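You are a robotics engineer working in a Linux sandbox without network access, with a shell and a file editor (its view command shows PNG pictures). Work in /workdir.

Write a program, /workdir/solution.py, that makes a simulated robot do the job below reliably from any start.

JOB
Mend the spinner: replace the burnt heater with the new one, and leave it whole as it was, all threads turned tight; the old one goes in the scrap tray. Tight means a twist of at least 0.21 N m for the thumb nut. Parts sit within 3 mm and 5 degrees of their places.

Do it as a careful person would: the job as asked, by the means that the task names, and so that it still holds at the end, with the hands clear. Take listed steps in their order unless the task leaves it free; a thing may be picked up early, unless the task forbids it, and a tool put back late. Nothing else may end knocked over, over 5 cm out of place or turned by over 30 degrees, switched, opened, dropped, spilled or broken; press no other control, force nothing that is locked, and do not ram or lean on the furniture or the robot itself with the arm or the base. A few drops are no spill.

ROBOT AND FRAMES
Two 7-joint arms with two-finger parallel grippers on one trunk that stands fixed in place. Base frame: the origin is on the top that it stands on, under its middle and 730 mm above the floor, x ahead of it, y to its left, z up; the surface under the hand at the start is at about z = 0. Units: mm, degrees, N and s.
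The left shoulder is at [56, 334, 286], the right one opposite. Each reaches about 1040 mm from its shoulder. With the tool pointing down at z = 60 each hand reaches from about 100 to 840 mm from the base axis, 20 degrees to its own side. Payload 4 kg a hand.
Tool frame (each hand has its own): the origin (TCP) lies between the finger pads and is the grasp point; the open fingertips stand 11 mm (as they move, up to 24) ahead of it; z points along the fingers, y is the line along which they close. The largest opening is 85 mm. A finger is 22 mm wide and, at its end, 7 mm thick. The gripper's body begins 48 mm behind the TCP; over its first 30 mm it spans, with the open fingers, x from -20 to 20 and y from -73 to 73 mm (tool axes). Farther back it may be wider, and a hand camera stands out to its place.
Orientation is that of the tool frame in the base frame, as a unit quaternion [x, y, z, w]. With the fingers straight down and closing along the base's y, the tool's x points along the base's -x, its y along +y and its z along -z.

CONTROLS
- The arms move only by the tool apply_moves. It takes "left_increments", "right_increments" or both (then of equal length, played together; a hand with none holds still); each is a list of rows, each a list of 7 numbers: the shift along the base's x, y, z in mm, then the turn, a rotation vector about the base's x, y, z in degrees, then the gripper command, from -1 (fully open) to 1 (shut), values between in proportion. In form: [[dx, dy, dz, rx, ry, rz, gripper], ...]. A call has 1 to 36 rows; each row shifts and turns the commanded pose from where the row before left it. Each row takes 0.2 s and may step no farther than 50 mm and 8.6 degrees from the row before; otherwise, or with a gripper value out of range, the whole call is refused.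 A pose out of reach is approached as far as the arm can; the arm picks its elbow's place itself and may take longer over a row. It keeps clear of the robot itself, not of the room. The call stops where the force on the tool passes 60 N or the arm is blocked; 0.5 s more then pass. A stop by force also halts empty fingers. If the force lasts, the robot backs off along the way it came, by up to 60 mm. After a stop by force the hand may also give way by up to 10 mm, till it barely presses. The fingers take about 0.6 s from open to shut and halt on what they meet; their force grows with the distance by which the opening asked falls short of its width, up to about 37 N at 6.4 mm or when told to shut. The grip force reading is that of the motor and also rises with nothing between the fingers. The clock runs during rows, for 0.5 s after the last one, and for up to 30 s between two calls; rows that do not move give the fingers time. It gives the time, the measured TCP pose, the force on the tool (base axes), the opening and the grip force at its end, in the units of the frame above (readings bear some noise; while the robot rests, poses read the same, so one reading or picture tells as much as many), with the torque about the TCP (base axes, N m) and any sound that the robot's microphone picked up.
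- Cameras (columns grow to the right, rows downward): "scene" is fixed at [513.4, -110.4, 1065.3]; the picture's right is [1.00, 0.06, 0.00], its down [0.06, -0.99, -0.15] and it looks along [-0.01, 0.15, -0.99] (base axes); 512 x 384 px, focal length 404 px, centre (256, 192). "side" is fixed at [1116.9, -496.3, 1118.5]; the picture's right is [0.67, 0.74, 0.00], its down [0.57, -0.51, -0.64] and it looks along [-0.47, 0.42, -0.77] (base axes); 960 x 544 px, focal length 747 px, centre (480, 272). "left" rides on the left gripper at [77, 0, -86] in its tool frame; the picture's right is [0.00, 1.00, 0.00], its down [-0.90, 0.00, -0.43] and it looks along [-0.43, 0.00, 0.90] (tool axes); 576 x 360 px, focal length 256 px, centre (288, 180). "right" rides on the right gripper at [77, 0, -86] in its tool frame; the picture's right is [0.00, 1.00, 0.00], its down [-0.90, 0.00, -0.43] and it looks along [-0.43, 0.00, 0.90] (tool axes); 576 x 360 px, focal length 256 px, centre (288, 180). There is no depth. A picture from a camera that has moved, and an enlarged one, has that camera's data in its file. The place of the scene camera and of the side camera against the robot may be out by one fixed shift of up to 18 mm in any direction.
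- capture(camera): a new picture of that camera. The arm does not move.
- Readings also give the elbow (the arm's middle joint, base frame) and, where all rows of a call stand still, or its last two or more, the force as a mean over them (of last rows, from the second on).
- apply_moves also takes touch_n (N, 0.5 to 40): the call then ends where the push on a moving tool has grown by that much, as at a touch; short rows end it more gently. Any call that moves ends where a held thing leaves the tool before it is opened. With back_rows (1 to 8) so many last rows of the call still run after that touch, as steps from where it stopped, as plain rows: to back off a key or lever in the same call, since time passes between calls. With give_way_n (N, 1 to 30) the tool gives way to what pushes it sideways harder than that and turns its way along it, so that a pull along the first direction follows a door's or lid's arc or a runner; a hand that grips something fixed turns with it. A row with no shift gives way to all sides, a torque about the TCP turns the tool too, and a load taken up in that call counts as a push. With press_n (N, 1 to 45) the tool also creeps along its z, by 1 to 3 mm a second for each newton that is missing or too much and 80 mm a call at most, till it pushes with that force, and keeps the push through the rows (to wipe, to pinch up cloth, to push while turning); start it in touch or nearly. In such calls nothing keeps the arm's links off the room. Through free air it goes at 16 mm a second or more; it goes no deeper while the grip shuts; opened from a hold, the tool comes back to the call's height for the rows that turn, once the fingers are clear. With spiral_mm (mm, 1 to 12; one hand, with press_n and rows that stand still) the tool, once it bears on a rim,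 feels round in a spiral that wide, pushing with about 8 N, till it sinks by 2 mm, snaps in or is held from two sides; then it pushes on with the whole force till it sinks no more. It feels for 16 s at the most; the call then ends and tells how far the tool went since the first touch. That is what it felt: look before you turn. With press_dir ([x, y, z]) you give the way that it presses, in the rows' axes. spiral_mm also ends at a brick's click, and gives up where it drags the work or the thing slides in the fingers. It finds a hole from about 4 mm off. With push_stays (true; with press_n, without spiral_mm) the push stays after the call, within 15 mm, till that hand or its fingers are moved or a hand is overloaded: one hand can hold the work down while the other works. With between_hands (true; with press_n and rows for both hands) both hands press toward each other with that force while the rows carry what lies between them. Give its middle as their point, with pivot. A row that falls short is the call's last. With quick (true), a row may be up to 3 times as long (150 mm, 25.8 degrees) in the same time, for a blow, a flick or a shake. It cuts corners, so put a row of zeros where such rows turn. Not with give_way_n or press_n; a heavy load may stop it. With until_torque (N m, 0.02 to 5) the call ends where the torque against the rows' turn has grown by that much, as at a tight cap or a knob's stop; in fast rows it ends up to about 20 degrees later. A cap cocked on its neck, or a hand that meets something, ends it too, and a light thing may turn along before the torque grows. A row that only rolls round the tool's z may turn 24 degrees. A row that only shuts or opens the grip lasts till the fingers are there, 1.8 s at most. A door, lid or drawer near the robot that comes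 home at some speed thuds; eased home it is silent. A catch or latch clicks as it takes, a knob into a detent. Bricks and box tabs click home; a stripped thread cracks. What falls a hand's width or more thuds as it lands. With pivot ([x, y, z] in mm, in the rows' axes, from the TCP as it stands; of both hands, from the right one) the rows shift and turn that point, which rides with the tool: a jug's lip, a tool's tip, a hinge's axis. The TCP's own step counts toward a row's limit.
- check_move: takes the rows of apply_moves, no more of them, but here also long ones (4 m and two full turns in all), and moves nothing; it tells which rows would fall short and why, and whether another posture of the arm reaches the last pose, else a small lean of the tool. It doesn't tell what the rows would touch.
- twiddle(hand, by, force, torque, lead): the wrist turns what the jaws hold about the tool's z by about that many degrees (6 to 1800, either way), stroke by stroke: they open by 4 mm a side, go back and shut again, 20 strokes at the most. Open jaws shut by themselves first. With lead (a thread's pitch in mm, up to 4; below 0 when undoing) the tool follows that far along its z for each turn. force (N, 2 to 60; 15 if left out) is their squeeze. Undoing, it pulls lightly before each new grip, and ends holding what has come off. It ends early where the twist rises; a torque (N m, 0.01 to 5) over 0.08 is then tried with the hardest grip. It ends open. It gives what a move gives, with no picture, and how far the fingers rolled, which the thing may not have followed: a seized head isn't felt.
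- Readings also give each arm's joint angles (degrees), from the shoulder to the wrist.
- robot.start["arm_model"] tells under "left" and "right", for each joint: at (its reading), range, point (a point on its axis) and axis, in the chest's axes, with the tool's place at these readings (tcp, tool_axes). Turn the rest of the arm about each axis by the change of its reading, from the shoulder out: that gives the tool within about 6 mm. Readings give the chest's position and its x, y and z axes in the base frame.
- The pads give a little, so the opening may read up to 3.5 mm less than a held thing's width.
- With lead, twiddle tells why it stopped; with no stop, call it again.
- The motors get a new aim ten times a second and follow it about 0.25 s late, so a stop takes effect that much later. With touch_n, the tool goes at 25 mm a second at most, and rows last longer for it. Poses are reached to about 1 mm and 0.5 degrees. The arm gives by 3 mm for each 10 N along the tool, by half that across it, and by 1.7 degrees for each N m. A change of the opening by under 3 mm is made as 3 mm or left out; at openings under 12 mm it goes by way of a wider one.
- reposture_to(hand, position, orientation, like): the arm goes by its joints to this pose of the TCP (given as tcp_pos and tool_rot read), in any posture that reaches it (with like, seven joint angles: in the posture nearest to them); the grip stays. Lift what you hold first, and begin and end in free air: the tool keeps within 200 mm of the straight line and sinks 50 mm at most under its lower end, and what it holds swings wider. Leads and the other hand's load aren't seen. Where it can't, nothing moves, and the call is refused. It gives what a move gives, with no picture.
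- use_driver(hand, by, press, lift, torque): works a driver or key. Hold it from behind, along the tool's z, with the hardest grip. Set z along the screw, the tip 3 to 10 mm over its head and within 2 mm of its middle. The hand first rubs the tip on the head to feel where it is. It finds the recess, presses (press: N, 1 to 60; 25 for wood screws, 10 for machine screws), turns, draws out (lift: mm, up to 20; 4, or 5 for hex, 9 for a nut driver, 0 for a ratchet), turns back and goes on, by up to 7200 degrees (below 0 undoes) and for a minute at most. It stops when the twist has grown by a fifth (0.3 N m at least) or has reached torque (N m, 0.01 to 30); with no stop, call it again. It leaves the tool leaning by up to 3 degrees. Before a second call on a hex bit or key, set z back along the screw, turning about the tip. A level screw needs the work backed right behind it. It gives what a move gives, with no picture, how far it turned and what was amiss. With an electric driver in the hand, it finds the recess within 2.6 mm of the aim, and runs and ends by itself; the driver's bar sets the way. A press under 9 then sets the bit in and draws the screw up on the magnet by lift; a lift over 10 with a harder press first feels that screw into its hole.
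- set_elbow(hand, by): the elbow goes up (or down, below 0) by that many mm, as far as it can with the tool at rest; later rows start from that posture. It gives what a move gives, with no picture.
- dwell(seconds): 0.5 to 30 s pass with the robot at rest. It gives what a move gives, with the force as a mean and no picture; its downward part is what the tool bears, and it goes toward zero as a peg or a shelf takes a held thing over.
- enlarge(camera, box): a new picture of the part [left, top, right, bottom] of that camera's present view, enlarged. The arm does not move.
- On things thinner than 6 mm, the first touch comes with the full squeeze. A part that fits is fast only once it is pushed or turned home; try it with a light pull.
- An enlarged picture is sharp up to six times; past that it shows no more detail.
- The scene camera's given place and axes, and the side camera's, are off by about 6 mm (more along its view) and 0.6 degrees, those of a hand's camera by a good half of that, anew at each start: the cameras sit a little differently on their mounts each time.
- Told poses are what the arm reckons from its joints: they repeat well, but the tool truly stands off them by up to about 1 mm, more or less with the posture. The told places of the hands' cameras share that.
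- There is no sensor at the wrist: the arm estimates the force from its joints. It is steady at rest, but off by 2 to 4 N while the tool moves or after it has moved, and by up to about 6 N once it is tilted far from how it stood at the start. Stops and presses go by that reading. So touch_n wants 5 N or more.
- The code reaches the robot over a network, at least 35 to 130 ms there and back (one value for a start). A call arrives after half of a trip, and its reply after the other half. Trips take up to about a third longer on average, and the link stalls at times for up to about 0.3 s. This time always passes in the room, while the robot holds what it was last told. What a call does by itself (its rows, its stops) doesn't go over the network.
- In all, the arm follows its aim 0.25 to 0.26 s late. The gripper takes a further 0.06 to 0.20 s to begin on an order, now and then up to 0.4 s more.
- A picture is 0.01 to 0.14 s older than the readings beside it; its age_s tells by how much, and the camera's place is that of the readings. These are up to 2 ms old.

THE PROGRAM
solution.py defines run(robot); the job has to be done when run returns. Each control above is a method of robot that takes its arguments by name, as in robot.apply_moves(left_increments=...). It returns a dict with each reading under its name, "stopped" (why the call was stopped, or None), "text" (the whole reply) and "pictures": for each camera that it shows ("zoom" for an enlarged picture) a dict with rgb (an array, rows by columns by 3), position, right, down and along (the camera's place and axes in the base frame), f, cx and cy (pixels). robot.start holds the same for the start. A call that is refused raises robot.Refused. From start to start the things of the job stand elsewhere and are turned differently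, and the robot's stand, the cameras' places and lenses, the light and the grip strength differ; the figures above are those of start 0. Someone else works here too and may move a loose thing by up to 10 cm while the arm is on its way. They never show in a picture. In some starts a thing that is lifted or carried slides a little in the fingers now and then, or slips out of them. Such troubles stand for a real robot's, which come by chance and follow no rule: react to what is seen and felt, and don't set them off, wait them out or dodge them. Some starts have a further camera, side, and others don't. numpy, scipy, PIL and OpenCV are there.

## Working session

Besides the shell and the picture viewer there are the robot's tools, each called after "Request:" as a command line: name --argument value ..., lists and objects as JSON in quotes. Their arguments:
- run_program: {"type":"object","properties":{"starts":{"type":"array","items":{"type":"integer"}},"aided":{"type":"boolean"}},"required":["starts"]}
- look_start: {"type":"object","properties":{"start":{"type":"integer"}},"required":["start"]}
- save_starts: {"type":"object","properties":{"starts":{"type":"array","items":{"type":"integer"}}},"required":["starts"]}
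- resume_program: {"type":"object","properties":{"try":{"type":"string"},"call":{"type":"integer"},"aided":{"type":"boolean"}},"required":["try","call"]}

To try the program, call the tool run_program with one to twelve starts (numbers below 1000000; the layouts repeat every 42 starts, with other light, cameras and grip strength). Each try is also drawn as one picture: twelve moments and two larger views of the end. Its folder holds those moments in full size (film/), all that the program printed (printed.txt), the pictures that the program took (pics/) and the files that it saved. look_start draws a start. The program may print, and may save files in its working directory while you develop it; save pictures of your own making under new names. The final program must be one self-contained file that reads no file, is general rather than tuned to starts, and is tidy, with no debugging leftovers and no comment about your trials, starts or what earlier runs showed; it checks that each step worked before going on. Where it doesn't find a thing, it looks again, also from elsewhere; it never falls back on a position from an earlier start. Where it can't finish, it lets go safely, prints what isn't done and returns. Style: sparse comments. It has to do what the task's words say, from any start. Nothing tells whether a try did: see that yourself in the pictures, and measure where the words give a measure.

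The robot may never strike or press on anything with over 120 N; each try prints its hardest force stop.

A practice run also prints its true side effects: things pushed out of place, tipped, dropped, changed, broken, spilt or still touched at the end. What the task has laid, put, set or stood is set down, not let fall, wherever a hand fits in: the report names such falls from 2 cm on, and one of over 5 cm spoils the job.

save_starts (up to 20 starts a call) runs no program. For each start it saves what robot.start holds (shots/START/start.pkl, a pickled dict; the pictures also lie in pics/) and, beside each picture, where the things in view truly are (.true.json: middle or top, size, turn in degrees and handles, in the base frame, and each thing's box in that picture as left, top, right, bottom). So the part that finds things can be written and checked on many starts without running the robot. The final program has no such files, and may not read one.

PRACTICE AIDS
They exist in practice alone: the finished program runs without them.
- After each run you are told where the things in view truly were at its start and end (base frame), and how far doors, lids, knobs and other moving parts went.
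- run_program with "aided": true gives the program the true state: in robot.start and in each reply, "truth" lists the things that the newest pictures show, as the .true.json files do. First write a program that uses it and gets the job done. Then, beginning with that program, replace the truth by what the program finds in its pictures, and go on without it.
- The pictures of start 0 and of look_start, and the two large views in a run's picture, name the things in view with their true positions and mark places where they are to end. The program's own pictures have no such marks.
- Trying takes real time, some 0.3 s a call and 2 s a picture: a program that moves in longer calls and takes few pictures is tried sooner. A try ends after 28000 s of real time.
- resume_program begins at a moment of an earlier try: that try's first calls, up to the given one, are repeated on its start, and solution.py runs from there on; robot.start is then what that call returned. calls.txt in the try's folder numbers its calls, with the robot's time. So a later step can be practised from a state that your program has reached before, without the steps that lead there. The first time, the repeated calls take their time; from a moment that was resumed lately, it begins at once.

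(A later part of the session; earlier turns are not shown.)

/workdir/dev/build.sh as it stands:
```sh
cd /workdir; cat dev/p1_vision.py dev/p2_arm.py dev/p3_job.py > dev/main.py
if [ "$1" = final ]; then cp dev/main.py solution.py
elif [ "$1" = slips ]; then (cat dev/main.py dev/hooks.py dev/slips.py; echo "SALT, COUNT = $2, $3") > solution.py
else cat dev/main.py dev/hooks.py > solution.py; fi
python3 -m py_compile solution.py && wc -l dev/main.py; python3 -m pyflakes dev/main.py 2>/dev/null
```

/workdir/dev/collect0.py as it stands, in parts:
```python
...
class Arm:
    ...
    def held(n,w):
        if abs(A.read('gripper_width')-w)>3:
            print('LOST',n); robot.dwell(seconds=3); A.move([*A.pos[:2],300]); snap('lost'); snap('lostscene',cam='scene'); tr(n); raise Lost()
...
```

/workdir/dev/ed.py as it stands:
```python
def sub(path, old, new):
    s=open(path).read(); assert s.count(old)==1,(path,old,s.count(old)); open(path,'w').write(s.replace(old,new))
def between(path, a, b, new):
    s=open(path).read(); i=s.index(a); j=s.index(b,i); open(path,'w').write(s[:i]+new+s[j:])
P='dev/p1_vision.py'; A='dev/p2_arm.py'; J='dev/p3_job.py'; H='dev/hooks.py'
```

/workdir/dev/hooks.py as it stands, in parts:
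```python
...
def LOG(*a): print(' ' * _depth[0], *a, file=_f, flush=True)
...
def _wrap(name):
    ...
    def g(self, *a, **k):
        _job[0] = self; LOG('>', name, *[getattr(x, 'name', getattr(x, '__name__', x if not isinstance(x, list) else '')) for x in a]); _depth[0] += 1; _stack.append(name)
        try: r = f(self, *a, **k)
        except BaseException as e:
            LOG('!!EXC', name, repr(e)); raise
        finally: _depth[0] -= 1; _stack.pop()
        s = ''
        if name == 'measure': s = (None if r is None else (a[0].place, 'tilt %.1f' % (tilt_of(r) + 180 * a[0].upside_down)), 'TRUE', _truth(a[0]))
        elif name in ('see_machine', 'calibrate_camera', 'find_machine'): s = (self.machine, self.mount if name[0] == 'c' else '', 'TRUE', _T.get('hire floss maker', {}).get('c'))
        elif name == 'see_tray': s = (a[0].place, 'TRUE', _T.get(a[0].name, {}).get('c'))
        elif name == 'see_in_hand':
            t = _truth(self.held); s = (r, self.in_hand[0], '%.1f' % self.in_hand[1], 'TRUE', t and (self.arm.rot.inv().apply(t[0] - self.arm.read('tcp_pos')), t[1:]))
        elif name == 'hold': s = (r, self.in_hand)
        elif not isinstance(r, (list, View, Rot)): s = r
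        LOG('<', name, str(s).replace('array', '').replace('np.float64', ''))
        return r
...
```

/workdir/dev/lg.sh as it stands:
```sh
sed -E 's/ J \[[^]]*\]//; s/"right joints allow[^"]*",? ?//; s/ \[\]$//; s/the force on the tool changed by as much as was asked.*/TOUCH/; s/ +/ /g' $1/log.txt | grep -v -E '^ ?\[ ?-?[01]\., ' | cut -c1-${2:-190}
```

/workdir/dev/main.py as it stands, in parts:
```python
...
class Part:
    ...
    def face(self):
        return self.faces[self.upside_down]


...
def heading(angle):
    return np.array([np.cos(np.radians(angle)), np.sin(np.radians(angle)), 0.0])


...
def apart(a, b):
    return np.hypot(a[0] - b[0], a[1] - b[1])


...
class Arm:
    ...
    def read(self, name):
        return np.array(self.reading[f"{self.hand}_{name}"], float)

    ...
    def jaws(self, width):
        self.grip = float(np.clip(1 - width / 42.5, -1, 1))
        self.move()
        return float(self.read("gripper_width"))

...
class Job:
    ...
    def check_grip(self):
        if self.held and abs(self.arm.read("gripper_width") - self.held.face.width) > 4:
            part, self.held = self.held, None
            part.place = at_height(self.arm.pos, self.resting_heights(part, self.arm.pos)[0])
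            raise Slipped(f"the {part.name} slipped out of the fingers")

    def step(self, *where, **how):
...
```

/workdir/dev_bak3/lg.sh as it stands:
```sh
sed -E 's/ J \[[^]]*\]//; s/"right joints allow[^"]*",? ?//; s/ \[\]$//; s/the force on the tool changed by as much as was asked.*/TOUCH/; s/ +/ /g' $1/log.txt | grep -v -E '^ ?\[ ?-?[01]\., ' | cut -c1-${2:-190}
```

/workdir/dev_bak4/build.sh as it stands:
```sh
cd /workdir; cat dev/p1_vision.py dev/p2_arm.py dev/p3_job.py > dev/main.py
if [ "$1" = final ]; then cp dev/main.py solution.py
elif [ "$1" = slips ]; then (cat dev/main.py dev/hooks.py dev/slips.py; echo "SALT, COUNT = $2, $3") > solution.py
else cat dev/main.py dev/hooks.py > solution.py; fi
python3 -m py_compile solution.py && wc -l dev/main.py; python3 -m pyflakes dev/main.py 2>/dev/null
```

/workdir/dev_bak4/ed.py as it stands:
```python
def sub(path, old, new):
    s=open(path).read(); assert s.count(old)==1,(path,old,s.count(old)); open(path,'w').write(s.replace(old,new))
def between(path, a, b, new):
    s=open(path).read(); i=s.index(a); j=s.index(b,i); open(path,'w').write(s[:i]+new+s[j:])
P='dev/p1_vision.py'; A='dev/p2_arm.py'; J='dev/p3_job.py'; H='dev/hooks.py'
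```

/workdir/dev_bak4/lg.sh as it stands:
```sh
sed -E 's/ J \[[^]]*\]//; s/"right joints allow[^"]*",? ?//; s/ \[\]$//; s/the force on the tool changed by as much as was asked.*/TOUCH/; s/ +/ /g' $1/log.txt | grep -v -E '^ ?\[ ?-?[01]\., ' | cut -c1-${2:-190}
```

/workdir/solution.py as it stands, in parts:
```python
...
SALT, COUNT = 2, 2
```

```bash
cd /workdir && cat > dev/t20.py <<'E'
import glob,re,numpy as np
T=[];F=[];loose=[]
for f in sorted(glob.glob('runs/01[4-9]_start*/log.txt')+glob.glob('runs/02*_start*/log.txt')):
    L=open(f).read().split('\n'); cur=None; last=None
    for l in L:
        s=l.strip(); m=re.search(r'Mz (\S+) w (\S+) (\S+)',s)
        if s.startswith('> is_tight'): cur=[last]
        elif m:
            last=(float(m[1]),float(m[2]))
            if cur: cur.append(last)
        elif s.startswith('< is_tight'):
            a=np.array(cur); tw=(a[1:,0]-a[0,0]).max(); w=a[1:,1]; rode=(w-np.minimum.accumulate(w)).max()
            (T if 'True' in s else F).append((round(tw,2),round(rode,2),len(w),round(a[1:,0].max(),2),f[5:-8])); cur=None
print(len(T),'tight: twist',np.percentile([t[0] for t in T],[0,5,50,95,100]),'absmax',np.percentile([t[3] for t in T],[0,5,50,95,100]),'n',np.percentile([t[2] for t in T],[0,5,50,95,100]))
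print(sorted(T)[:8]); print(len(F),F)
E
python3 dev/t20.py | sed 's/np.float64//g'; grep -l -i crack runs/*/log.txt
```

```text
58 tight: twist [0.3    0.364  0.505  0.7915 0.91  ] absmax [0.31 0.38 0.56 0.69 0.75] n [ 3.    4.85  7.   10.   13.  ]
[((0.3), (0.6), 9, (0.64), '023_start11'), ((0.3), (0.8), 7, (0.55), '015_start31'), ((0.33), (0.8), 7, (0.57), '015_start5'), ((0.37), (0.8), 4, (0.53), '024_start6'), ((0.38), (0.8), 7, (0.73), '016_start18'), ((0.38), (0.8), 9, (0.66), '015_start8'), ((0.39), (0.8), 6, (0.46), '016_start15'), ((0.4), (0.6), 5, (0.47), '017_start25')]
4 [((0.08), (0.0), 14, (0.03), '016_start38'), ((0.16), (0.0), 14, (0.22), '020_start1'), ((0.14), (0.0), 14, (0.06), '024_start17'), ((0.4), (0.3), 14, (0.3), '024_start17')]
```

```bash
cd /workdir && cat > dev/moves.py <<'E'


# ---- dev: make the remembered places wrong, to practise looking again
_r = [None]; _done = set()
def _vec(job, lo=50, hi=100):
    if _r[0] is None: _r[0] = np.random.default_rng(int(abs(job.machine).sum()) + 1000 * SALT)
    return _r[0].uniform(lo, hi) * heading(_r[0].uniform(0, 360))
def _before(name, f):
    g = getattr(Job, name)
    def h(self, *a, **k):
        key = (name, a[0].name if a and hasattr(a[0], 'name') else self.held and self.held.name)
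        if key not in _done:
            _done.add(key); v = _vec(self)
            if _r[0].random() < 0.6: LOG('!!SHIFT', key, v); f(self, v, *a)
        return g(self, *a, **k)
    setattr(Job, name, h)
def _tray(job, v): job.scrap.place = job.scrap.place + v
def _part(job, v, part):
    part.place = part.place + v
    if part is job.new: job.spares.place = job.spares.place + v
def _mach(job, v, *a):
    for p in job.parts:
        if apart(p.place, job.machine) < 120: p.place = p.place + v
    job.machine = job.machine + v
_before('scrap_old', _tray); _before('assemble', _part); _before('fit_on', _mach); _before('park', _mach); _before('unscrew', _mach)
E
python3 - <<'E'
exec(open('/workdir/dev/ed.py').read())
sub('/workdir/dev/build.sh','else cat','elif [ "$1" = moves ]; then (cat dev/main.py dev/hooks.py dev/moves.py; echo "SALT = $2") > solution.py\nelse cat')
E
sh dev/build.sh moves 1
```

```text
1109 dev/main.py
```

Request:
run_program --starts '[18,19,20,21,37,38]' --aided true

```text
start 18: the program ran to its end; ended at 643 s after 313 calls; force stops 0; side effects: none; picture: runs/025_start18/film.png
truly, at the start (base frame, mm): hire floss maker middle [302.0, -127.0, 58.0], turned -89.0 degrees; new heater middle [287.0, 234.0, 17.0], turned -112.0 degrees; spinner lid middle [302.0, -127.0, 92.0], turned -89.0 degrees; thumb nut middle [302.0, -127.0, 114.0], turned -89.0 degrees; burnt heater middle [302.0, -127.0, 71.0], turned -89.0 degrees; scrap tray top [349.0, -394.0, 4.0], turned -98.0 degrees; favour jar lid middle [565.0, -50.0, 81.0], turned 90.0 degrees; kraft party bag middle [565.0, 110.0, 59.0]; favour jar middle [565.0, -50.0, 43.0], turned 90.0 degrees; floss maker leaflet middle [547.0, -442.0, 133.0], turned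 -91.0 degrees; scrap tray middle [349.0, -394.0, 11.0], turned -98.0 degrees; spares tray middle [291.0, 233.0, 11.0], turned -112.0 degrees
truly, at the end (base frame, mm): hire floss maker middle [302.0, -126.0, 58.0], turned -89.0 degrees; new heater middle [302.0, -126.0, 71.0], turned -139.0 degrees; spinner lid middle [301.0, -127.0, 92.0], turned -170.0 degrees; thumb nut middle [302.0, -126.0, 113.0], turned -35.0 degrees; burnt heater middle [350.0, -392.0, 17.0], turned -142.0 degrees; scrap tray top [349.0, -394.0, 4.0], turned -98.0 degrees; scrap tray middle [349.0, -394.0, 11.0], turned -98.0 degrees; floss maker leaflet middle [547.0, -442.0, 133.0], turned -91.0 degrees; favour box middle [412.0, 630.0, 33.0], turned 3.0 degrees
truly, parts that move: second chair seat turns from 0 (shut) to 360 (open) degrees: 0 at the start, 0 to 0 on the way, 0 at the end
The spinner is mended.

start 19: the program ran to its end; ended at 706 s after 322 calls; force stops 0; side effects: none; picture: runs/025_start19/film.png
truly, at the start (base frame, mm): hire floss maker middle [435.0, 13.0, 58.0], turned -30.0 degrees; new heater middle [154.0, 65.0, 17.0], turned -7.0 degrees; spinner lid middle [435.0, 13.0, 92.0], turned -30.0 degrees; thumb nut middle [435.0, 13.0, 114.0], turned -30.0 degrees; burnt heater middle [435.0, 13.0, 71.0], turned -30.0 degrees; scrap tray top [769.0, 29.0, 4.0], turned -23.0 degrees; favour jar lid middle [400.0, 315.0, 81.0], turned -180.0 degrees; kraft party bag middle [240.0, 315.0, 59.0]; favour jar middle [400.0, 315.0, 43.0], turned -180.0 degrees; spares tray middle [155.0, 69.0, 11.0], turned -7.0 degrees
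truly, at the end (base frame, mm): hire floss maker middle [435.0, 13.0, 58.0], turned -30.0 degrees; new heater middle [434.0, 12.0, 71.0], turned -40.0 degrees; spinner lid middle [434.0, 12.0, 92.0], turned -43.0 degrees; thumb nut middle [435.0, 13.0, 113.0], turned 21.0 degrees; burnt heater middle [770.0, 29.0, 17.0], turned -46.0 degrees; scrap tray top [769.0, 29.0, 4.0], turned -23.0 degrees; scrap tray middle [769.0, 29.0, 11.0], turned -23.0 degrees; floss maker leaflet middle [768.0, 310.0, 133.0], turned 2.0 degrees; favour jar lid middle [400.0, 315.0, 81.0], turned -180.0 degrees; kraft party bag middle [240.0, 315.0, 59.0]; favour jar middle [400.0, 315.0, 43.0], turned -180.0 degrees
The spinner is mended.

start 20: the program ran to its end; ended at 841 s after 395 calls; force stops 0; side effects: none; picture: runs/025_start20/film.png
truly, at the start (base frame, mm): hire floss maker middle [428.0, -80.0, 58.0], turned 19.0 degrees; new heater middle [160.0, 98.0, 17.0], turned 12.0 degrees; spinner lid middle [428.0, -80.0, 92.0], turned 19.0 degrees; thumb nut middle [428.0, -80.0, 114.0], turned 19.0 degrees; burnt heater middle [428.0, -80.0, 71.0], turned 19.0 degrees; scrap tray top [754.0, 27.0, 4.0], turned 25.0 degrees; favour jar lid middle [400.0, 315.0, 81.0], turned -180.0 degrees; kraft party bag middle [240.0, 315.0, 59.0]; favour jar middle [400.0, 315.0, 43.0], turned -180.0 degrees; spares tray middle [159.0, 102.0, 11.0], turned 12.0 degrees
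truly, at the end (base frame, mm): hire floss maker middle [421.0, -84.0, 58.0], turned 19.0 degrees; new heater middle [421.0, -85.0, 71.0], turned -26.0 degrees; spinner lid middle [421.0, -84.0, 92.0], turned 4.0 degrees; thumb nut middle [421.0, -84.0, 113.0], turned -149.0 degrees; burnt heater middle [750.0, 25.0, 17.0], turned 13.0 degrees; scrap tray top [754.0, 27.0, 4.0], turned 25.0 degrees; scrap tray middle [754.0, 27.0, 11.0], turned 25.0 degrees; floss maker leaflet middle [726.0, 280.0, 133.0], turned -2.0 degrees; favour jar lid middle [400.0, 315.0, 81.0], turned -180.0 degrees; kraft party bag middle [240.0, 315.0, 59.0]; favour jar middle [400.0, 315.0, 43.0], turned -180.0 degrees
the thumb nut slipped out of the fingers
the burnt heater slipped out of the fingers
The spinner is mended.

start 21: the program ran to its end; ended at 811 s after 370 calls; force stops 0; side effects: none; picture: runs/025_start21/film.png
truly, at the start (base frame, mm): hire floss maker middle [493.0, -70.0, 58.0], turned 5.0 degrees; new heater middle [134.0, 138.0, 17.0], turned 15.0 degrees; spinner lid middle [493.0, -70.0, 92.0], turned 5.0 degrees; thumb nut middle [493.0, -70.0, 114.0], turned 5.0 degrees; burnt heater middle [493.0, -70.0, 71.0], turned 5.0 degrees; scrap tray top [814.0, 58.0, 4.0], turned -22.0 degrees; favour jar lid middle [400.0, 315.0, 81.0], turned -180.0 degrees; favour jar middle [400.0, 315.0, 43.0], turned -180.0 degrees; kraft party bag middle [240.0, 315.0, 59.0]
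truly, at the end (base frame, mm): hire floss maker middle [493.0, -71.0, 58.0], turned 5.0 degrees; new heater middle [494.0, -71.0, 71.0], turned -25.0 degrees; spinner lid middle [494.0, -70.0, 92.0], turned -5.0 degrees; thumb nut middle [493.0, -71.0, 113.0], turned 49.0 degrees; burnt heater middle [814.0, 56.0, 17.0], turned 1.0 degrees; scrap tray top [814.0, 58.0, 4.0], turned -22.0 degrees; scrap tray middle [814.0, 58.0, 11.0], turned -22.0 degrees; floss maker leaflet middle [775.0, 295.0, 133.0], turned 2.0 degrees; favour jar lid middle [400.0, 315.0, 81.0], turned -180.0 degrees; kraft party bag middle [240.0, 315.0, 59.0]; favour jar middle [400.0, 315.0, 43.0], turned -180.0 degrees
The spinner is mended.

start 37: the program ran to its end; ended at 700 s after 336 calls; force stops 0; side effects: none; picture: runs/025_start37/film.png
truly, at the start (base frame, mm): hire floss maker middle [474.0, 16.0, 58.0], turned 15.0 degrees; new heater middle [148.0, 18.0, 17.0], turned -4.0 degrees; spinner lid middle [474.0, 16.0, 92.0], turned 15.0 degrees; thumb nut middle [474.0, 16.0, 114.0], turned 15.0 degrees; burnt heater middle [474.0, 16.0, 71.0], turned 15.0 degrees; scrap tray top [811.0, 109.0, 4.0], turned 16.0 degrees; favour jar lid middle [400.0, 315.0, 81.0], turned -180.0 degrees; favour jar middle [400.0, 315.0, 43.0], turned -180.0 degrees; kraft party bag middle [240.0, 315.0, 59.0]; spares tray middle [148.0, 22.0, 11.0], turned -4.0 degrees
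truly, at the end (base frame, mm): hire floss maker middle [474.0, 17.0, 58.0], turned 15.0 degrees; new heater middle [474.0, 16.0, 71.0], turned -10.0 degrees; spinner lid middle [473.0, 17.0, 92.0], turned 2.0 degrees; thumb nut middle [474.0, 17.0, 113.0], turned 58.0 degrees; burnt heater middle [811.0, 109.0, 17.0], turned 6.0 degrees; scrap tray top [811.0, 109.0, 4.0], turned 16.0 degrees; scrap tray middle [811.0, 109.0, 11.0], turned 16.0 degrees; floss maker leaflet middle [779.0, 314.0, 133.0], turned 1.0 degrees; favour jar lid middle [400.0, 315.0, 81.0], turned -180.0 degrees; kraft party bag middle [240.0, 315.0, 59.0]; favour jar middle [400.0, 315.0, 43.0], turned -180.0 degrees
truly, parts that move: second chair seat turns from 0 (shut) to 360 (open) degrees: 0 at the start, 0 to 0 on the way, 0 at the end
The spinner is mended.

start 38: the program ran to its end; ended at 772 s after 350 calls; force stops 0; side effects: none; picture: runs/025_start38/film.png
truly, at the start (base frame, mm): hire floss maker middle [197.0, -155.0, 58.0], turned -39.0 degrees; new heater middle [90.0, 134.0, 17.0], turned -16.0 degrees; spinner lid middle [197.0, -155.0, 92.0], turned -39.0 degrees; thumb nut middle [197.0, -155.0, 114.0], turned -39.0 degrees; burnt heater middle [197.0, -155.0, 71.0], turned -39.0 degrees; scrap tray top [522.0, -353.0, 4.0], turned -54.0 degrees; favour jar lid middle [435.0, 81.0, 81.0], turned 135.0 degrees; floss maker leaflet middle [660.0, -165.0, 133.0], turned -44.0 degrees; scrap tray middle [522.0, -353.0, 11.0], turned -54.0 degrees; favour jar middle [435.0, 81.0, 43.0], turned 135.0 degrees
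truly, at the end (base frame, mm): hire floss maker middle [198.0, -154.0, 58.0], turned -39.0 degrees; new heater middle [198.0, -154.0, 71.0], turned -39.0 degrees; spinner lid middle [197.0, -155.0, 92.0], turned -41.0 degrees; thumb nut middle [198.0, -154.0, 113.0], turned 6.0 degrees; burnt heater middle [521.0, -355.0, 17.0], turned -94.0 degrees; scrap tray top [522.0, -353.0, 4.0], turned -54.0 degrees; scrap tray middle [522.0, -353.0, 11.0], turned -54.0 degrees; floss maker leaflet middle [660.0, -165.0, 133.0], turned -44.0 degrees
The spinner is mended.
```

```bash
cd /workdir && python3 dev/sum.py runs/025_start* | grep -v -E 'EXC|SHIFT|measure .None' | cut -c1-170; sh dev/lg.sh runs/025_start20 170 | grep -B32 -A6 "MOVED hire" | grep -v -E '^ ?\. '
```

```text
025_start18 #313 t643 meas 10 err 1.2 tray 3 pick 5 gaps [] OK
     . calibrate worst 1.25
025_start19 #322 t706 meas 11 err 0.8 tray 4 pick 5 gaps [] OK
     slid [ 0.4 -0. 0.3 0. ] -> [ 0.3 0. 0.2 0. -1.4 0.4 0. 0. ]
025_start20 #395 t840 meas 15 err 0.7 tray 5 pick 7 gaps [10.8, 24.6] the thumb nut slipped out of the fingers | the burnt heater slipped out of the fingers | OK
     #72 t199 appl 3[-46.8 -71. -0.1 0. 0. 0. ] g1.00 -> [380.6, -150.5, 159.8] F [0.4, 0.0, -0.3] Mz -0.01 w 0.0 21.1 'stopped in row 3 (right hand): the held thing left
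     #167 t379 appl 10[ 0.1 -0.1 45.2 0. 0. 0. ] g1.00 {'touch_n': 14} -> [423.7, -82.2, 117.0] F [1.1, 0.9, -2.8] Mz -0.02 w 37.2 2.9 'stopped in row 8 (right hand): the
     #169 t383 appl 2[ 0. 0. 43. 0. 0. 0.] g1.00 -> [423.4, -81.4, 161.1] F [1.6, 1.3, -0.8] Mz -0.06 w 0.0 31.2 'stopped in row 2 (right hand): the held thing left the t
     !!MOVED hire floss maker [428. -80. 58.] [421. -84. 58.]
025_start21 #370 t811 meas 13 err 0.7 tray 4 pick 5 gaps [] OK
025_start37 #336 t700 meas 11 err 1.0 tray 4 pick 5 gaps [] OK
025_start38 #350 t772 meas 12 err 1.2 tray 4 pick 5 gaps [] OK
 #157 t365 appl 3[ 56.3 -82.7 0.1 0. 0. 0. ] g-1.00 -> [427.4, -80.4, 160.3] F [0.9, 1.1, -0.1] Mz 0.06 w 85.2 0.1
 #158 t367 appl 3[ 0. 0.2 -23.7 0. 0. 0. ] g-1.00 {'touch_n': 12} -> [427.5, -79.6, 136.2] F [0.3, 0.0, -1.2] Mz 0.06 w 85.2 0.1
 pic 32 {'camera': 'right', 'box': [148, 106, 428, 281]}
 < measure ((([427.3, -79.6, 84. ]), 'tilt 0.0'), 'TRUE', (([428., -79., 84.]), 0, 'age', 0))
 < locate 
 > centre_in_tray burnt heater
 < centre_in_tray False
 > take burnt heater Rotation.from_matrix(array([[1., 0., 0.],
 #161 t369 appl 1[0. 0. 0. 0. 0. 0.] g-0.73 -> [427.5, -79.6, 136.2] F [0.4, -0.1, -1.2] Mz 0.06 w 74.0 0.1
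 #162 t370 appl 1[ 0. 0. 23.7 0. 0. 0. ] g-0.73 -> [427.6, -80.0, 160.1] F [0.6, 0.1, -0.7] Mz -0.11 w 74.0 0.0
 #163 t371 appl 3[ -3.8 -2.2 0. 10.1 -14.9 0. ] g-0.73 -> [424.4, -82.1, 160.4] F [0.3, 0.3, -0.7] Mz -0.13 w 74.0 0.0
 #164 t373 appl 4[ -0.1 0. -36.8 0. 0. 0. ] g-0.73 {'touch_n': 12} -> [423.4, -81.6, 122.6] F [1.1, -0.9, -0.5] Mz 0.08 w 74.0 0.0
 #165 t375 appl 8[ 0.1 -0.1 -39.8 0. 0. 0. ] g-0.73 {'touch_n': 8} -> [423.3, -81.7, 82.4] F [0.6, -0.9, -0.5] Mz 0.01 w 74.0 0.1
 > hold burnt heater [427.3 -79.6 84. ]
 #166 t377 appl 1[0. 0. 0. 0. 0. 0.] g1.00 -> [423.3, -81.8, 82.6] F [0.6, -1.0, -0.3] Mz 0.02 w 54.0 38.6
 < hold (True, (([4.7, 0. , 0.1]), (18.0)))
 #167 t379 appl 10[ 0.1 -0.1 45.2 0. 0. 0. ] g1.00 {'touch_n': 14} -> [423.7, -82.2, 117.0] F [1.1, 0.9, -2.8] Mz -0.02 w 37.2 2.9 ['stopped in row 8 (right hand): the he
 !!EXC take Slipped('the burnt heater slipped out of the fingers')
 !!EXC pick Slipped('the burnt heater slipped out of the fingers')
 !!EXC scrap_old Slipped('the burnt heater slipped out of the fingers')
 > scrap_old
 > see_tray scrap tray
 #169 t383 appl 2[ 0. 0. 43. 0. 0. 0.] g1.00 -> [423.4, -81.4, 161.1] F [1.6, 1.3, -0.8] Mz -0.06 w 0.0 31.2 ['stopped in row 2 (right hand): the held thing left the tool
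 #170 t385 appl 7[220. 51.9 96.8 -0.1 0.1 -7.3] g1.00 -> [643.0, -29.1, 257.1] F [0.0, 0.3, -2.1] Mz -0.15 w 0.0 31.4
 !!MOVED hire floss maker [428. -80. 58.] [421. -84. 58.]
 pic 33 {'camera': 'right'}
 < see_tray (([754.2, 27.4, 4. ]), 'TRUE', ([754., 27., 11.]))
 > pick burnt heater 18
 > locate burnt heater False
 #173 t387 appl 1[0. 0. 0. 0. 0. 0.] g-1.00 -> [643.4, -29.9, 257.6] F [0.0, -0.3, -0.9] Mz -0.12 w 85.2 0.0
```

```bash
cd /workdir && python3 - <<'E'
exec(open('dev/ed.py').read())
sub(J,'''self.arm.pos)[0])
            raise Slipped''','''self.arm.pos)[0])
            self.arm.jaws(part.face.width + 16)
            raise Slipped''')
E
sh dev/build.sh; awk 'length>120 {print FILENAME": "FNR": "length}' dev/main.py; sed -n '/^class Job/,/def see_in_hand/p' dev/main.py | sed -n '130,260p'
```

```text
1110 dev/main.py
dev/main.py: 248: 122
dev/main.py: 308: 134
dev/main.py: 309: 124
dev/main.py: 417: 122
dev/main.py: 497: 126
dev/main.py: 678: 121
                self.machine = place
                if z == CLEAR and apart(self.arm.pos, place) < 30:
                    return
        raise Trouble("the floss maker was lost from view")

    def overlook(self, point, distance, lead=0):
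        """Goes that far over the point. With a lead, the point shows beyond a held part."""
        yaw = self.arm.facing(point)
        pitch = self.arm.pitch_for(at_height(point, CLEAR))
        self.go(point - attitude(yaw, pitch).apply([lead, 0, distance]), yaw, pitch)

    def see_tray(self, tray):
        for attempt in range(6):
            if attempt == 3:
                self.search_tray(tray, self.room_views())
            self.overlook(tray.place, 280 + 25 * (attempt % 3), 40)
            place, score = find_tray(self.snap(), tray.colour, tray.place, 230)
            if score > 0.25:
                tray.place = place
            if score > 0.78 - 0.03 * attempt:
                return
        raise Trouble(f"the {tray.name} was lost from view")

    def resting_heights(self, part, point):
        """The heights that the part's top can have when it stands at that point."""
        distance = apart(point, self.machine)
        if distance < 8:
            return [part.seat] + [part.seat + THREAD_LENGTH] * (part is self.nut)
        if distance < BOWL[0][0]:
            return [BOWL_FLOOR + part.height]
        return [TRAY_FLOOR + part.height, part.height]

    def sight(self, part, guess, turn, aside):
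        """One close look at the part, from over it or from that far aside; None if it is not there."""
        yaw, pitch = self.approach(part, guess, turn)
        spot, side = guess - attitude(yaw, pitch).apply(52 * UP), heading(yaw + 90)
        if aside:
            inward = 1 if side @ (self.machine - guess) > 0 else -1
            spot = at_height(spot + aside * inward * side, max(spot[2] + 20, CLEAR))
        self.go(spot, yaw, pitch)
        return recognise(self.snap(guess - 5 * UP, 2 * part.radius + 56), part, guess, turn)

    def measure(self, part, guess):
        """Finds the part's place and side from two close looks, and gives its tilt; None if it is not there."""
        sights, turn = [], LEVEL
        for aside in (100, 0, -100):
            sight = self.sight(part, guess, turn, aside) if len(sights) < 2 and (sights or aside >= 0) else None
            if sight:
                sights.append(sight)
                guess, turn = sight.place, sight.turn
        if len(sights) < 2 or sights[0].face is not sights[1].face:
            return None
        place = triangulate(sights)
        heights = self.resting_heights(part, place)
        if max(np.linalg.norm(place - sight.place) for sight in sights) > 12 or place[2] < min(heights) - 6:
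            return None
        level = standing_place(sights, at_height(place, min(heights, key=lambda z: abs(z - place[2]))))
        part.upside_down = sights[0].face is not part.faces[0]
        part.place = place if level is None else level
        return turn if level is None else LEVEL

    def candidates(self, part, view, around, reach):
        found = []
        for z in {BOWL_FLOOR + part.height, TRAY_FLOOR + part.height, part.seat}:
            for face in part.faces:
                place, score = match_rings(view, face.rings, at_height(around, z), reach, colour=part.colour)
                if score > 0.25 and min(abs(h - z) for h in self.resting_heights(part, place)) < 1:
                    found.append((score, place))
        return [place for _, place in sorted(found, key=lambda f: -f[0])[:3]]

    def search_bowl(self, part):
        """Yields where the part may lie in the bowl. What stands on edge or can't be made out is pushed over."""
        self.see_machine()
        floor = at_height(self.machine, BOWL_FLOOR)
        for attempt in range(5):
            self.overlook(floor, 280)
            view = self.snap(floor, 400)
            if part.colour is STEEL:
                place, score, _ = match_pose(view, part.face.rings, floor + part.height * UP, 95, (4, 12), TILTS, STEEL)
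                if score > 0.4:
                    yield place
            middle, axis = find_patch(view, part, self.machine)
            if middle is None:
                return
            if axis is None:
                yield at_height(middle, self.resting_heights(part, middle)[0])
                axis = np.cross(UP, middle - floor) / apart(middle, floor)
            self.topple(part, middle, axis, attempt)

    def locate(self, part, doubtful=False):
        """Finds the part, where it was last or else in wider and wider views, and gives its tilt."""
        def guesses():
            if not doubtful:
                yield part.place
            if apart(part.place, self.machine) < 200:
                yield from self.search_bowl(part)
            if doubtful:
                yield part.place
            for z, wrist, reach in ((230, 0, 150), (330, 90, 250), (330, -90, 250)):
                spot = at_height(part.place, z)
                pitch = self.arm.pitch_for(spot)
                self.go(spot, self.arm.facing(spot, 0 if pitch else wrist), pitch)
                yield from self.candidates(part, self.snap(), part.place, reach)
            yield from self.search_bowl(part)
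            for view in self.sweep():
                yield from self.candidates(part, view, TABLE_MIDDLE, 450)

        self.arm.jaws(85)
        for guess in guesses():
            turn = self.measure(part, guess)
            if turn is not None:
                return turn
        raise Trouble(f"the {part.name} was not found")

    def see_in_hand(self):
```

```bash
cd /workdir && cat dev/build.sh && wc -l dev/p1_vision.py dev/p2_arm.py dev/p3_job.py && cat dev/p1_vision.py
```

```text
cd /workdir; cat dev/p1_vision.py dev/p2_arm.py dev/p3_job.py > dev/main.py
if [ "$1" = final ]; then cp dev/main.py solution.py
elif [ "$1" = slips ]; then (cat dev/main.py dev/hooks.py dev/slips.py; echo "SALT, COUNT = $2, $3") > solution.py
elif [ "$1" = moves ]; then (cat dev/main.py dev/hooks.py dev/moves.py; echo "SALT = $2") > solution.py
else cat dev/main.py dev/hooks.py > solution.py; fi
python3 -m py_compile solution.py && wc -l dev/main.py; python3 -m pyflakes dev/main.py 2>/dev/null
  336 dev/p1_vision.py
   95 dev/p2_arm.py
  679 dev/p3_job.py
 1110 total
"""Replaces the burnt heater of the floss maker's spinner, working with the right arm and its camera."""
from collections import namedtuple
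from dataclasses import dataclass

import cv2
import numpy as np
from scipy.optimize import least_squares
from scipy.signal import fftconvolve
from scipy.spatial.transform import Rotation as Rot

UP = np.array([0.0, 0.0, 1.0])
LEVEL = Rot.identity()
DOWN = Rot.from_quat([0, 1, 0, 0])

# Lengths in mm. A ring is a circular edge: (radius, height).
BOWL = [(119.4, 58.0), (131.0, 88.2)]
STACK = [(13.15, 122.0), (3.3, 122.0), (29.0, 87.9)]
BOWL_FLOOR, PEDESTAL_RADIUS, SPINDLE_TOP, THREAD_LENGTH, PITCH = 49.0, 32.0, 115.0, 6.0, 1.0
TRAY_FLOOR, TRAY_RIM, TRAY_SIZE = 4.0, 20.0, np.array([130.0, 150.0])
TABLE_MIDDLE = np.array([450.0, -50.0, 0.0])
CAMERA = np.array([77.0, 0.0, -87.0])
CAMERA_AXES = np.array([[0, 1, 0], [-0.9021, 0, -0.4315], [-0.4315, 0, 0.9021]])
MEETING = np.array([450.0, 0.0, 400.0])
CLEAR = 160.0
STROKE = 300.0

# Colours as ranges of hue (degrees), saturation and value.
TRAY_RED = (-16, 12), (70, 255), (35, 255)
TRAY_GREEN = (95, 155), (70, 255), (35, 255)
LID_RED = (-10, 24), (90, 255), (35, 255)
BRASS = (28, 62), (100, 255), (40, 255)
SOOT = (0, 360), (0, 255), (0, 60)
STEEL = (0, 360), (0, 110), (60, 255)


@dataclass(eq=False)
class Face:
    """The upper end of a standing part: its rings, the width that is gripped and the TCP's height over it."""
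    rings: list
    width: float
    grasp: float


@dataclass(eq=False)
class Part:
    """A round part, with its top and, if that looks different, its underside. Its place is the upper face's middle."""
    name: str
    radius: float
    height: float
    seat: float
    colour: tuple
    faces: list
    place: np.ndarray = None
    upside_down: bool = False

    @property
    def face(self):
        return self.faces[self.upside_down]


@dataclass(eq=False)
class Tray:
    """Its place is the middle of its floor."""
    name: str
    colour: tuple
    place: np.ndarray = None


Sight = namedtuple("Sight", "view face place turn")


class Trouble(Exception):
    pass


class Slipped(Trouble):
    pass


def wrap(angle):
    return (angle + 180) % 360 - 180


def heading(angle):
    return np.array([np.cos(np.radians(angle)), np.sin(np.radians(angle)), 0.0])


def at_height(point, z):
    return np.array([point[0], point[1], z], float)


def apart(a, b):
    return np.hypot(a[0] - b[0], a[1] - b[1])


def attitude(yaw, pitch=0.0):
    """The tool pointing down, turned about the vertical and then about the line on which the jaws close."""
    return Rot.from_euler("z", yaw, degrees=True) * DOWN * Rot.from_euler("y", pitch, degrees=True)


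TILTS = [Rot.from_rotvec(tilt * heading(a), degrees=True) for tilt in range(12, 61, 12) for a in range(0, 360, 30)]


def tilt_of(turn):
    return np.degrees(np.arccos(np.clip(turn.apply(UP)[2], -1, 1)))


def has_colour(rgb, colour):
    (h0, h1), (s0, s1), (v0, v1) = colour
    h, s, v = cv2.cvtColor(rgb, cv2.COLOR_RGB2HSV).astype(int).transpose(2, 0, 1)
    return ((2 * h - h0) % 360 <= h1 - h0) & (s >= s0) & (s <= s1) & (v >= v0) & (v <= v1)


class View:
    """A picture and its camera. The mount corrects the told pose: a shift and a turn in the camera's axes."""

    def __init__(self, picture, mount=np.zeros(6), shift=np.zeros(3)):
        self.rgb = np.ascontiguousarray(picture["rgb"], np.uint8)
        self.lab = cv2.cvtColor(self.rgb, cv2.COLOR_RGB2LAB).astype(np.float32)
        self.told_place = np.array(picture["position"], float)
        self.told_axes = np.array([picture[k] for k in ("right", "down", "along")], float)
        self.f, self.centre = picture["f"], np.array([picture["cx"], picture["cy"]]) - 0.5
        self.correct(mount, shift)

    def correct(self, mount, shift):
        self.place = self.told_place + mount[:3] @ self.told_axes - shift
        self.axes = Rot.from_rotvec(mount[3:], degrees=True).as_matrix() @ self.told_axes
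        self.tool_rot = Rot.from_matrix(self.told_axes.T @ CAMERA_AXES)
        self.tool_pos = self.told_place - self.tool_rot.apply(CAMERA) - shift

    def project(self, points):
        c = (points - self.place) @ self.axes.T
        return self.f * c[..., :2] / np.maximum(c[..., 2:], 1.0) + self.centre

    def pixel_size(self, point):
        return max((point - self.place) @ self.axes[2], 30.0) / self.f

    def sample(self, image, uv):
        u, v = np.clip(uv, -9, 9999).astype(np.float32).transpose(2, 0, 1)
        inside = (u > 1) & (v > 1) & (u < image.shape[1] - 2) & (v < image.shape[0] - 2)
        return cv2.remap(image, u, v, cv2.INTER_LINEAR, borderMode=cv2.BORDER_REPLICATE), inside

    def plan(self, image, middle, cells, step, turn=LEVEL):
        """The picture laid out on a plane through middle; the first index runs along the plane's x."""
        k = np.arange(-cells, cells + 1) * step
        x, y, _ = turn.as_matrix().T
        blur = max(0.5 * step / self.pixel_size(middle), 0.5)
        grid = middle + k[:, None, None] * x + k[:, None] * y
        return self.sample(cv2.GaussianBlur(image, (0, 0), blur), self.project(grid))


def match_rings(view, rings, guess, reach, turn=LEVEL, colour=None):
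    """Where, within reach of guess and in its plane, the picture's edges follow the rings best, and how well."""
    step = max(max(r for r, _ in rings) / 45, 0.6, reach / 250)
    n = int(reach / step) + 1
    score, tint = 0, 1
    for radius, height in rings:
        m = int(radius / step) + 3
        k = np.arange(-m, m + 1)
        w = (k[:, None] + 1j * k) * step
        middle = guess + turn.apply(height * UP)
        plan, inside = view.plan(view.lab, middle, n + m, step, turn)
        g = cv2.Sobel(plan, -1, 0, 1) + 1j * cv2.Sobel(plan, -1, 1, 0)
        field = (g * g).sum(-1) / ((abs(g) ** 2).sum(-1) + 25.0 ** 2) * inside
        band = np.exp(-((abs(w) - radius) / step) ** 2)
        score = score + fftconvolve(field, band / band.sum() * np.exp(-2j * np.angle(w)), "valid").real
        if colour and radius == rings[0][0]:
            face = (abs(w) < radius - 0.5) & (abs(w) > rings[1][0] + 0.5)
            painted = has_colour(view.plan(view.rgb, middle, n + m, step, turn)[0], colour)
            tint = 0.3 + 0.7 * fftconvolve(painted, face / face.sum(), "valid")
    score = score * tint / len(rings)
    i, j = np.unravel_index(score.argmax(), score.shape)
    return guess + turn.apply([i - n, j - n, 0]) * step, score[i, j]


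def match_pose(view, rings, guess, reach, heights, turns=(LEVEL,), colour=None):
    """The best match over several heights above guess and several tilts: its place, score and tilt."""
    return max(((*match_rings(view, rings, guess + h * UP, reach, turn, colour), turn)
                for h in heights for turn in turns), key=lambda found: found[1])


def ring_points(rings, place, turn, phase=0.0):
    a = np.arange(72) * np.pi / 36 + phase
    return place + turn.apply(np.vstack([np.c_[r * np.cos(a), r * np.sin(a), np.full(len(a), h)] for r, h in rings]))


def colour_share(view, rings, place, turn, colour):
    """How much of the face between the first two rings has that colour."""
    points = ring_points([((rings[0][0] + rings[1][0]) / 2, 0.0)], place, turn)
    return has_colour(view.sample(view.rgb, view.project(points)[None])[0], colour).mean()


def find_edges(view, rings, place, turn, window):
    """For each point of the rings: the nearest clear edge, the direction across it, and a weight."""
    size = view.pixel_size(place + turn.apply(rings[0][1] * UP))
    uv = view.project(ring_points(rings, place, turn))
    along = view.project(ring_points(rings, place, turn, 0.01)) - uv
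    along /= np.linalg.norm(along, axis=1, keepdims=True) + 1e-9
    across = along[:, ::-1] * [1, -1]
    half = max(window / size, 2.0)
    s = np.arange(-np.ceil(2 * half) - 2, np.ceil(2 * half) + 3) / 2
    strips = [view.sample(view.lab, (uv + t * along)[:, None] + s[:, None] * across[:, None]) for t in (-1.5, 0, 1.5)]
    profile = sum(p for p, _ in strips) / 3
    slope = np.linalg.norm(profile[:, 3:] - profile[:, :-3], axis=-1)
    s = (s[3:] + s[:-3]) / 2
    peak = np.zeros_like(slope)
    peak[:, 1:-1] = (slope[:, 1:-1] >= slope[:, :-2]) & (slope[:, 1:-1] >= slope[:, 2:])
    merit = peak * np.sqrt(slope) * np.exp(-0.5 * (s / half) ** 2)
    i = np.clip(merit.argmax(1), 1, len(s) - 2)
    a, b, c = (slope[np.arange(len(i)), i + k] for k in (-1, 0, 1))
    offset = s[i] + 0.25 * np.clip((a - c) / np.minimum(a - 2 * b + c, -1e-6), -1, 1)
    weight = (merit.max(1) > 0) * strips[1][1].all(1) * np.clip(b / 4 - 1, 0, 1)
    return uv + offset[:, None] * across, across * size, weight


def misfit(view, rings, place, turn, edges):
    points, across, weight = edges
    return ((view.project(ring_points(rings, place, turn)) - points) * across).sum(1) * weight


def fit_rings(view, rings, place, turn=LEVEL, free=2, windows=(2.0, 1.0, 0.5)):
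    """Refines the first free ones of x, y, z and the two tilts; also gives the share of the rings that was seen."""
    def pose(values):
        p = np.r_[values, np.zeros(6 - free)]
        return place + p[:3], Rot.from_rotvec(p[3:], degrees=True) * turn

    values = np.zeros(free)
    slack = max(0.3, 0.6 * view.pixel_size(place + rings[0][1] * UP))
    for window in windows:
        edges = find_edges(view, rings, *pose(values), window)
        values = least_squares(lambda v: np.r_[misfit(view, rings, *pose(v), edges), 0.03 * v], values,
                               loss="cauchy", f_scale=max(slack, window / 3), max_nfev=20).x
    seen = (edges[2] > 0.5) & (abs(misfit(view, rings, *pose(values), edges)) < slack)
    return *pose(values), seen.mean()


def fit_in_depth(view, rings, guess, reach, heights):
    """The best fit of level rings whose height is uncertain: the place and the share that was seen."""
    starts = [match_rings(view, rings, guess + h * UP, reach)[0] for h in heights]
    fits = [fit_rings(view, rings, start, free=3, windows=(3, 1.5, 0.8)) for start in starts]
    place, _, seen = max(fits, key=lambda fit: fit[2])
    return place, seen


def recognise(view, part, guess, turn):
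    """The part near guess in a close picture: as expected, else at another height, else tilted. None if absent."""
    best, merit = None, 0.14
    for heights, turns, enough in (([0], [turn], 0.35), (range(-12, 37, 6), [LEVEL], 0.26), (range(-8, 33, 8), TILTS, 0)):
        for face in part.faces:
            place, score, lean = match_pose(view, face.rings, guess, 24, heights, turns, part.colour)
            place, lean, seen = fit_rings(view, face.rings, place, lean, 5, (2.5, 1.5, 0.8, 0.5))
            if score * seen > merit and seen > 0.32 and colour_share(view, face.rings, place, lean, part.colour) > 0.4:
                best, merit = Sight(view, face, place, lean), score * seen
        if merit > enough:
            break
    return best


def triangulate(sights):
    """The point nearest to the lines from the cameras through the places that they saw."""
    across = [np.eye(3) - np.outer(d, d) / (d @ d) for d in (sight.place - sight.view.place for sight in sights)]
    return np.linalg.solve(sum(across), sum(a @ sight.place for a, sight in zip(across, sights)))


def standing_place(sights, guess):
    """The part's place, if both sights agree that it stands level at the height of guess; else None."""
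    if min(tilt_of(sight.turn) for sight in sights) > 4:
        return None
    level = []
    for view, face, _, _ in sorted(sights, key=lambda sight: np.linalg.norm(sight.view.place - guess)):
        place, _ = match_rings(view, face.rings, guess, 10)
        level.append(Sight(view, face, fit_rings(view, face.rings, place, windows=(1.5, 0.8, 0.5))[0], LEVEL))
    return level[0].place if abs(triangulate(level)[2] - guess[2]) < 3 else None


def find_tray(view, colour, guess, reach):
    """The middle of the floor of the tray of that colour near guess, and how much it is shaped like a tray."""
    step = max(reach / 250, 1.5)
    n = int(reach / step)
    plan, inside = view.plan(view.rgb, at_height(guess, TRAY_RIM), n, step)
    mask = cv2.morphologyEx((has_colour(plan, colour) & inside).astype(np.uint8), cv2.MORPH_CLOSE, np.ones((3, 3)))
    best = guess, 0.0
    for outline in cv2.findContours(mask, cv2.RETR_EXTERNAL, cv2.CHAIN_APPROX_SIMPLE)[0]:
        (j, i), sides, _ = cv2.minAreaRect(outline)
        sides = np.maximum(np.sort(sides) * step, 1)
        filled = cv2.contourArea(cv2.convexHull(outline)) * step ** 2 / sides.prod()
        score = filled * np.minimum(sides / TRAY_SIZE, TRAY_SIZE / sides).prod()
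        if score > best[1]:
            best = at_height(guess[:2] + (np.array([i, j]) - n) * step, TRAY_FLOOR), score
    return best


def find_patch(view, part, machine):
    """The part as a patch in the bowl: its middle and, if it stands on edge, the way of its axis."""
    def disc(size):
        return cv2.getStructuringElement(cv2.MORPH_ELLIPSE, (size, size))

    n, middle = 125, at_height(machine, BOWL_FLOOR + part.radius)
    floor = np.zeros(view.rgb.shape[:2], np.uint8)
    cv2.fillConvexPoly(floor, view.project(ring_points([(116, BOWL[0][1])], machine, LEVEL)).astype(np.int32), 1)
    plan = view.plan(view.rgb, middle, n, 1.0)[0]
    mask = has_colour(plan, part.colour) * view.plan(floor, middle, n, 1.0)[0]
    if part.colour is STEEL:
        # The bowl is of steel as well, but has no edges beside the pedestal's.
        grey = cv2.cvtColor(plan, cv2.COLOR_RGB2GRAY)
        mask = cv2.erode(mask, disc(5)) * (cv2.morphologyEx(grey, cv2.MORPH_GRADIENT, disc(3)) > 0.1 * grey)
        cv2.circle(mask, (n, n), int(PEDESTAL_RADIUS), 0, -1)
    mask = cv2.morphologyEx(cv2.morphologyEx(mask, cv2.MORPH_CLOSE, disc(5 if part.colour is STEEL else 13)), cv2.MORPH_OPEN, disc(3))
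    for outline in sorted(cv2.findContours(mask, cv2.RETR_EXTERNAL, cv2.CHAIN_APPROX_SIMPLE)[0], key=cv2.contourArea)[::-1]:
        corners = cv2.boxPoints(cv2.minAreaRect(outline))[:, ::-1] - n
        short, long = sorted(np.diff(corners[:3], axis=0), key=np.linalg.norm)
        breadth, length = np.linalg.norm([short, long], axis=1)
        if 1.4 < length / part.radius < 2.7 and breadth > 0.6 * part.height:
            axis = at_height(short / breadth, 0) if breadth < 0.78 * length else None
            return middle + at_height(corners.mean(0), 0), axis
    return None, None


def calibrate(sights, shift):
    """The camera's mount, the spindle's place and the worst disagreement, from (view, rings, place) of the machine."""
    def errors(x):
        for view, _, _ in sights:
            view.correct(x[:6], shift)
        misses = [misfit(v, rings, at_height(x[6:], 0), LEVEL, e) for (v, rings, _), e in zip(sights, edges)]
        return np.concatenate([*misses, x[:3] * 0.1, x[3:6] * 0.7])

    edges = [find_edges(view, rings, place, LEVEL, 1.0) for view, rings, place in sights]
    x = np.r_[np.zeros(6), np.mean([place[:2] for _, _, place in sights], axis=0)]
    for scale, window in ((4.0, None), (1.0, 2.0), (0.5, 0.8), (0.25, None)):
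        x = least_squares(errors, x, loss="cauchy", f_scale=scale, x_scale="jac", max_nfev=30).x
        errors(x)
        if window:
            edges = [find_edges(view, rings, at_height(x[6:], 0), LEVEL, window) for view, rings, _ in sights]
    spindle = at_height(x[6:], 0)
    again = [fit_rings(view, rings, spindle) for view, rings, _ in sights]
    return x[:6], spindle, max(apart(place, spindle) if seen > 0.3 else np.inf for place, _, seen in again)
```

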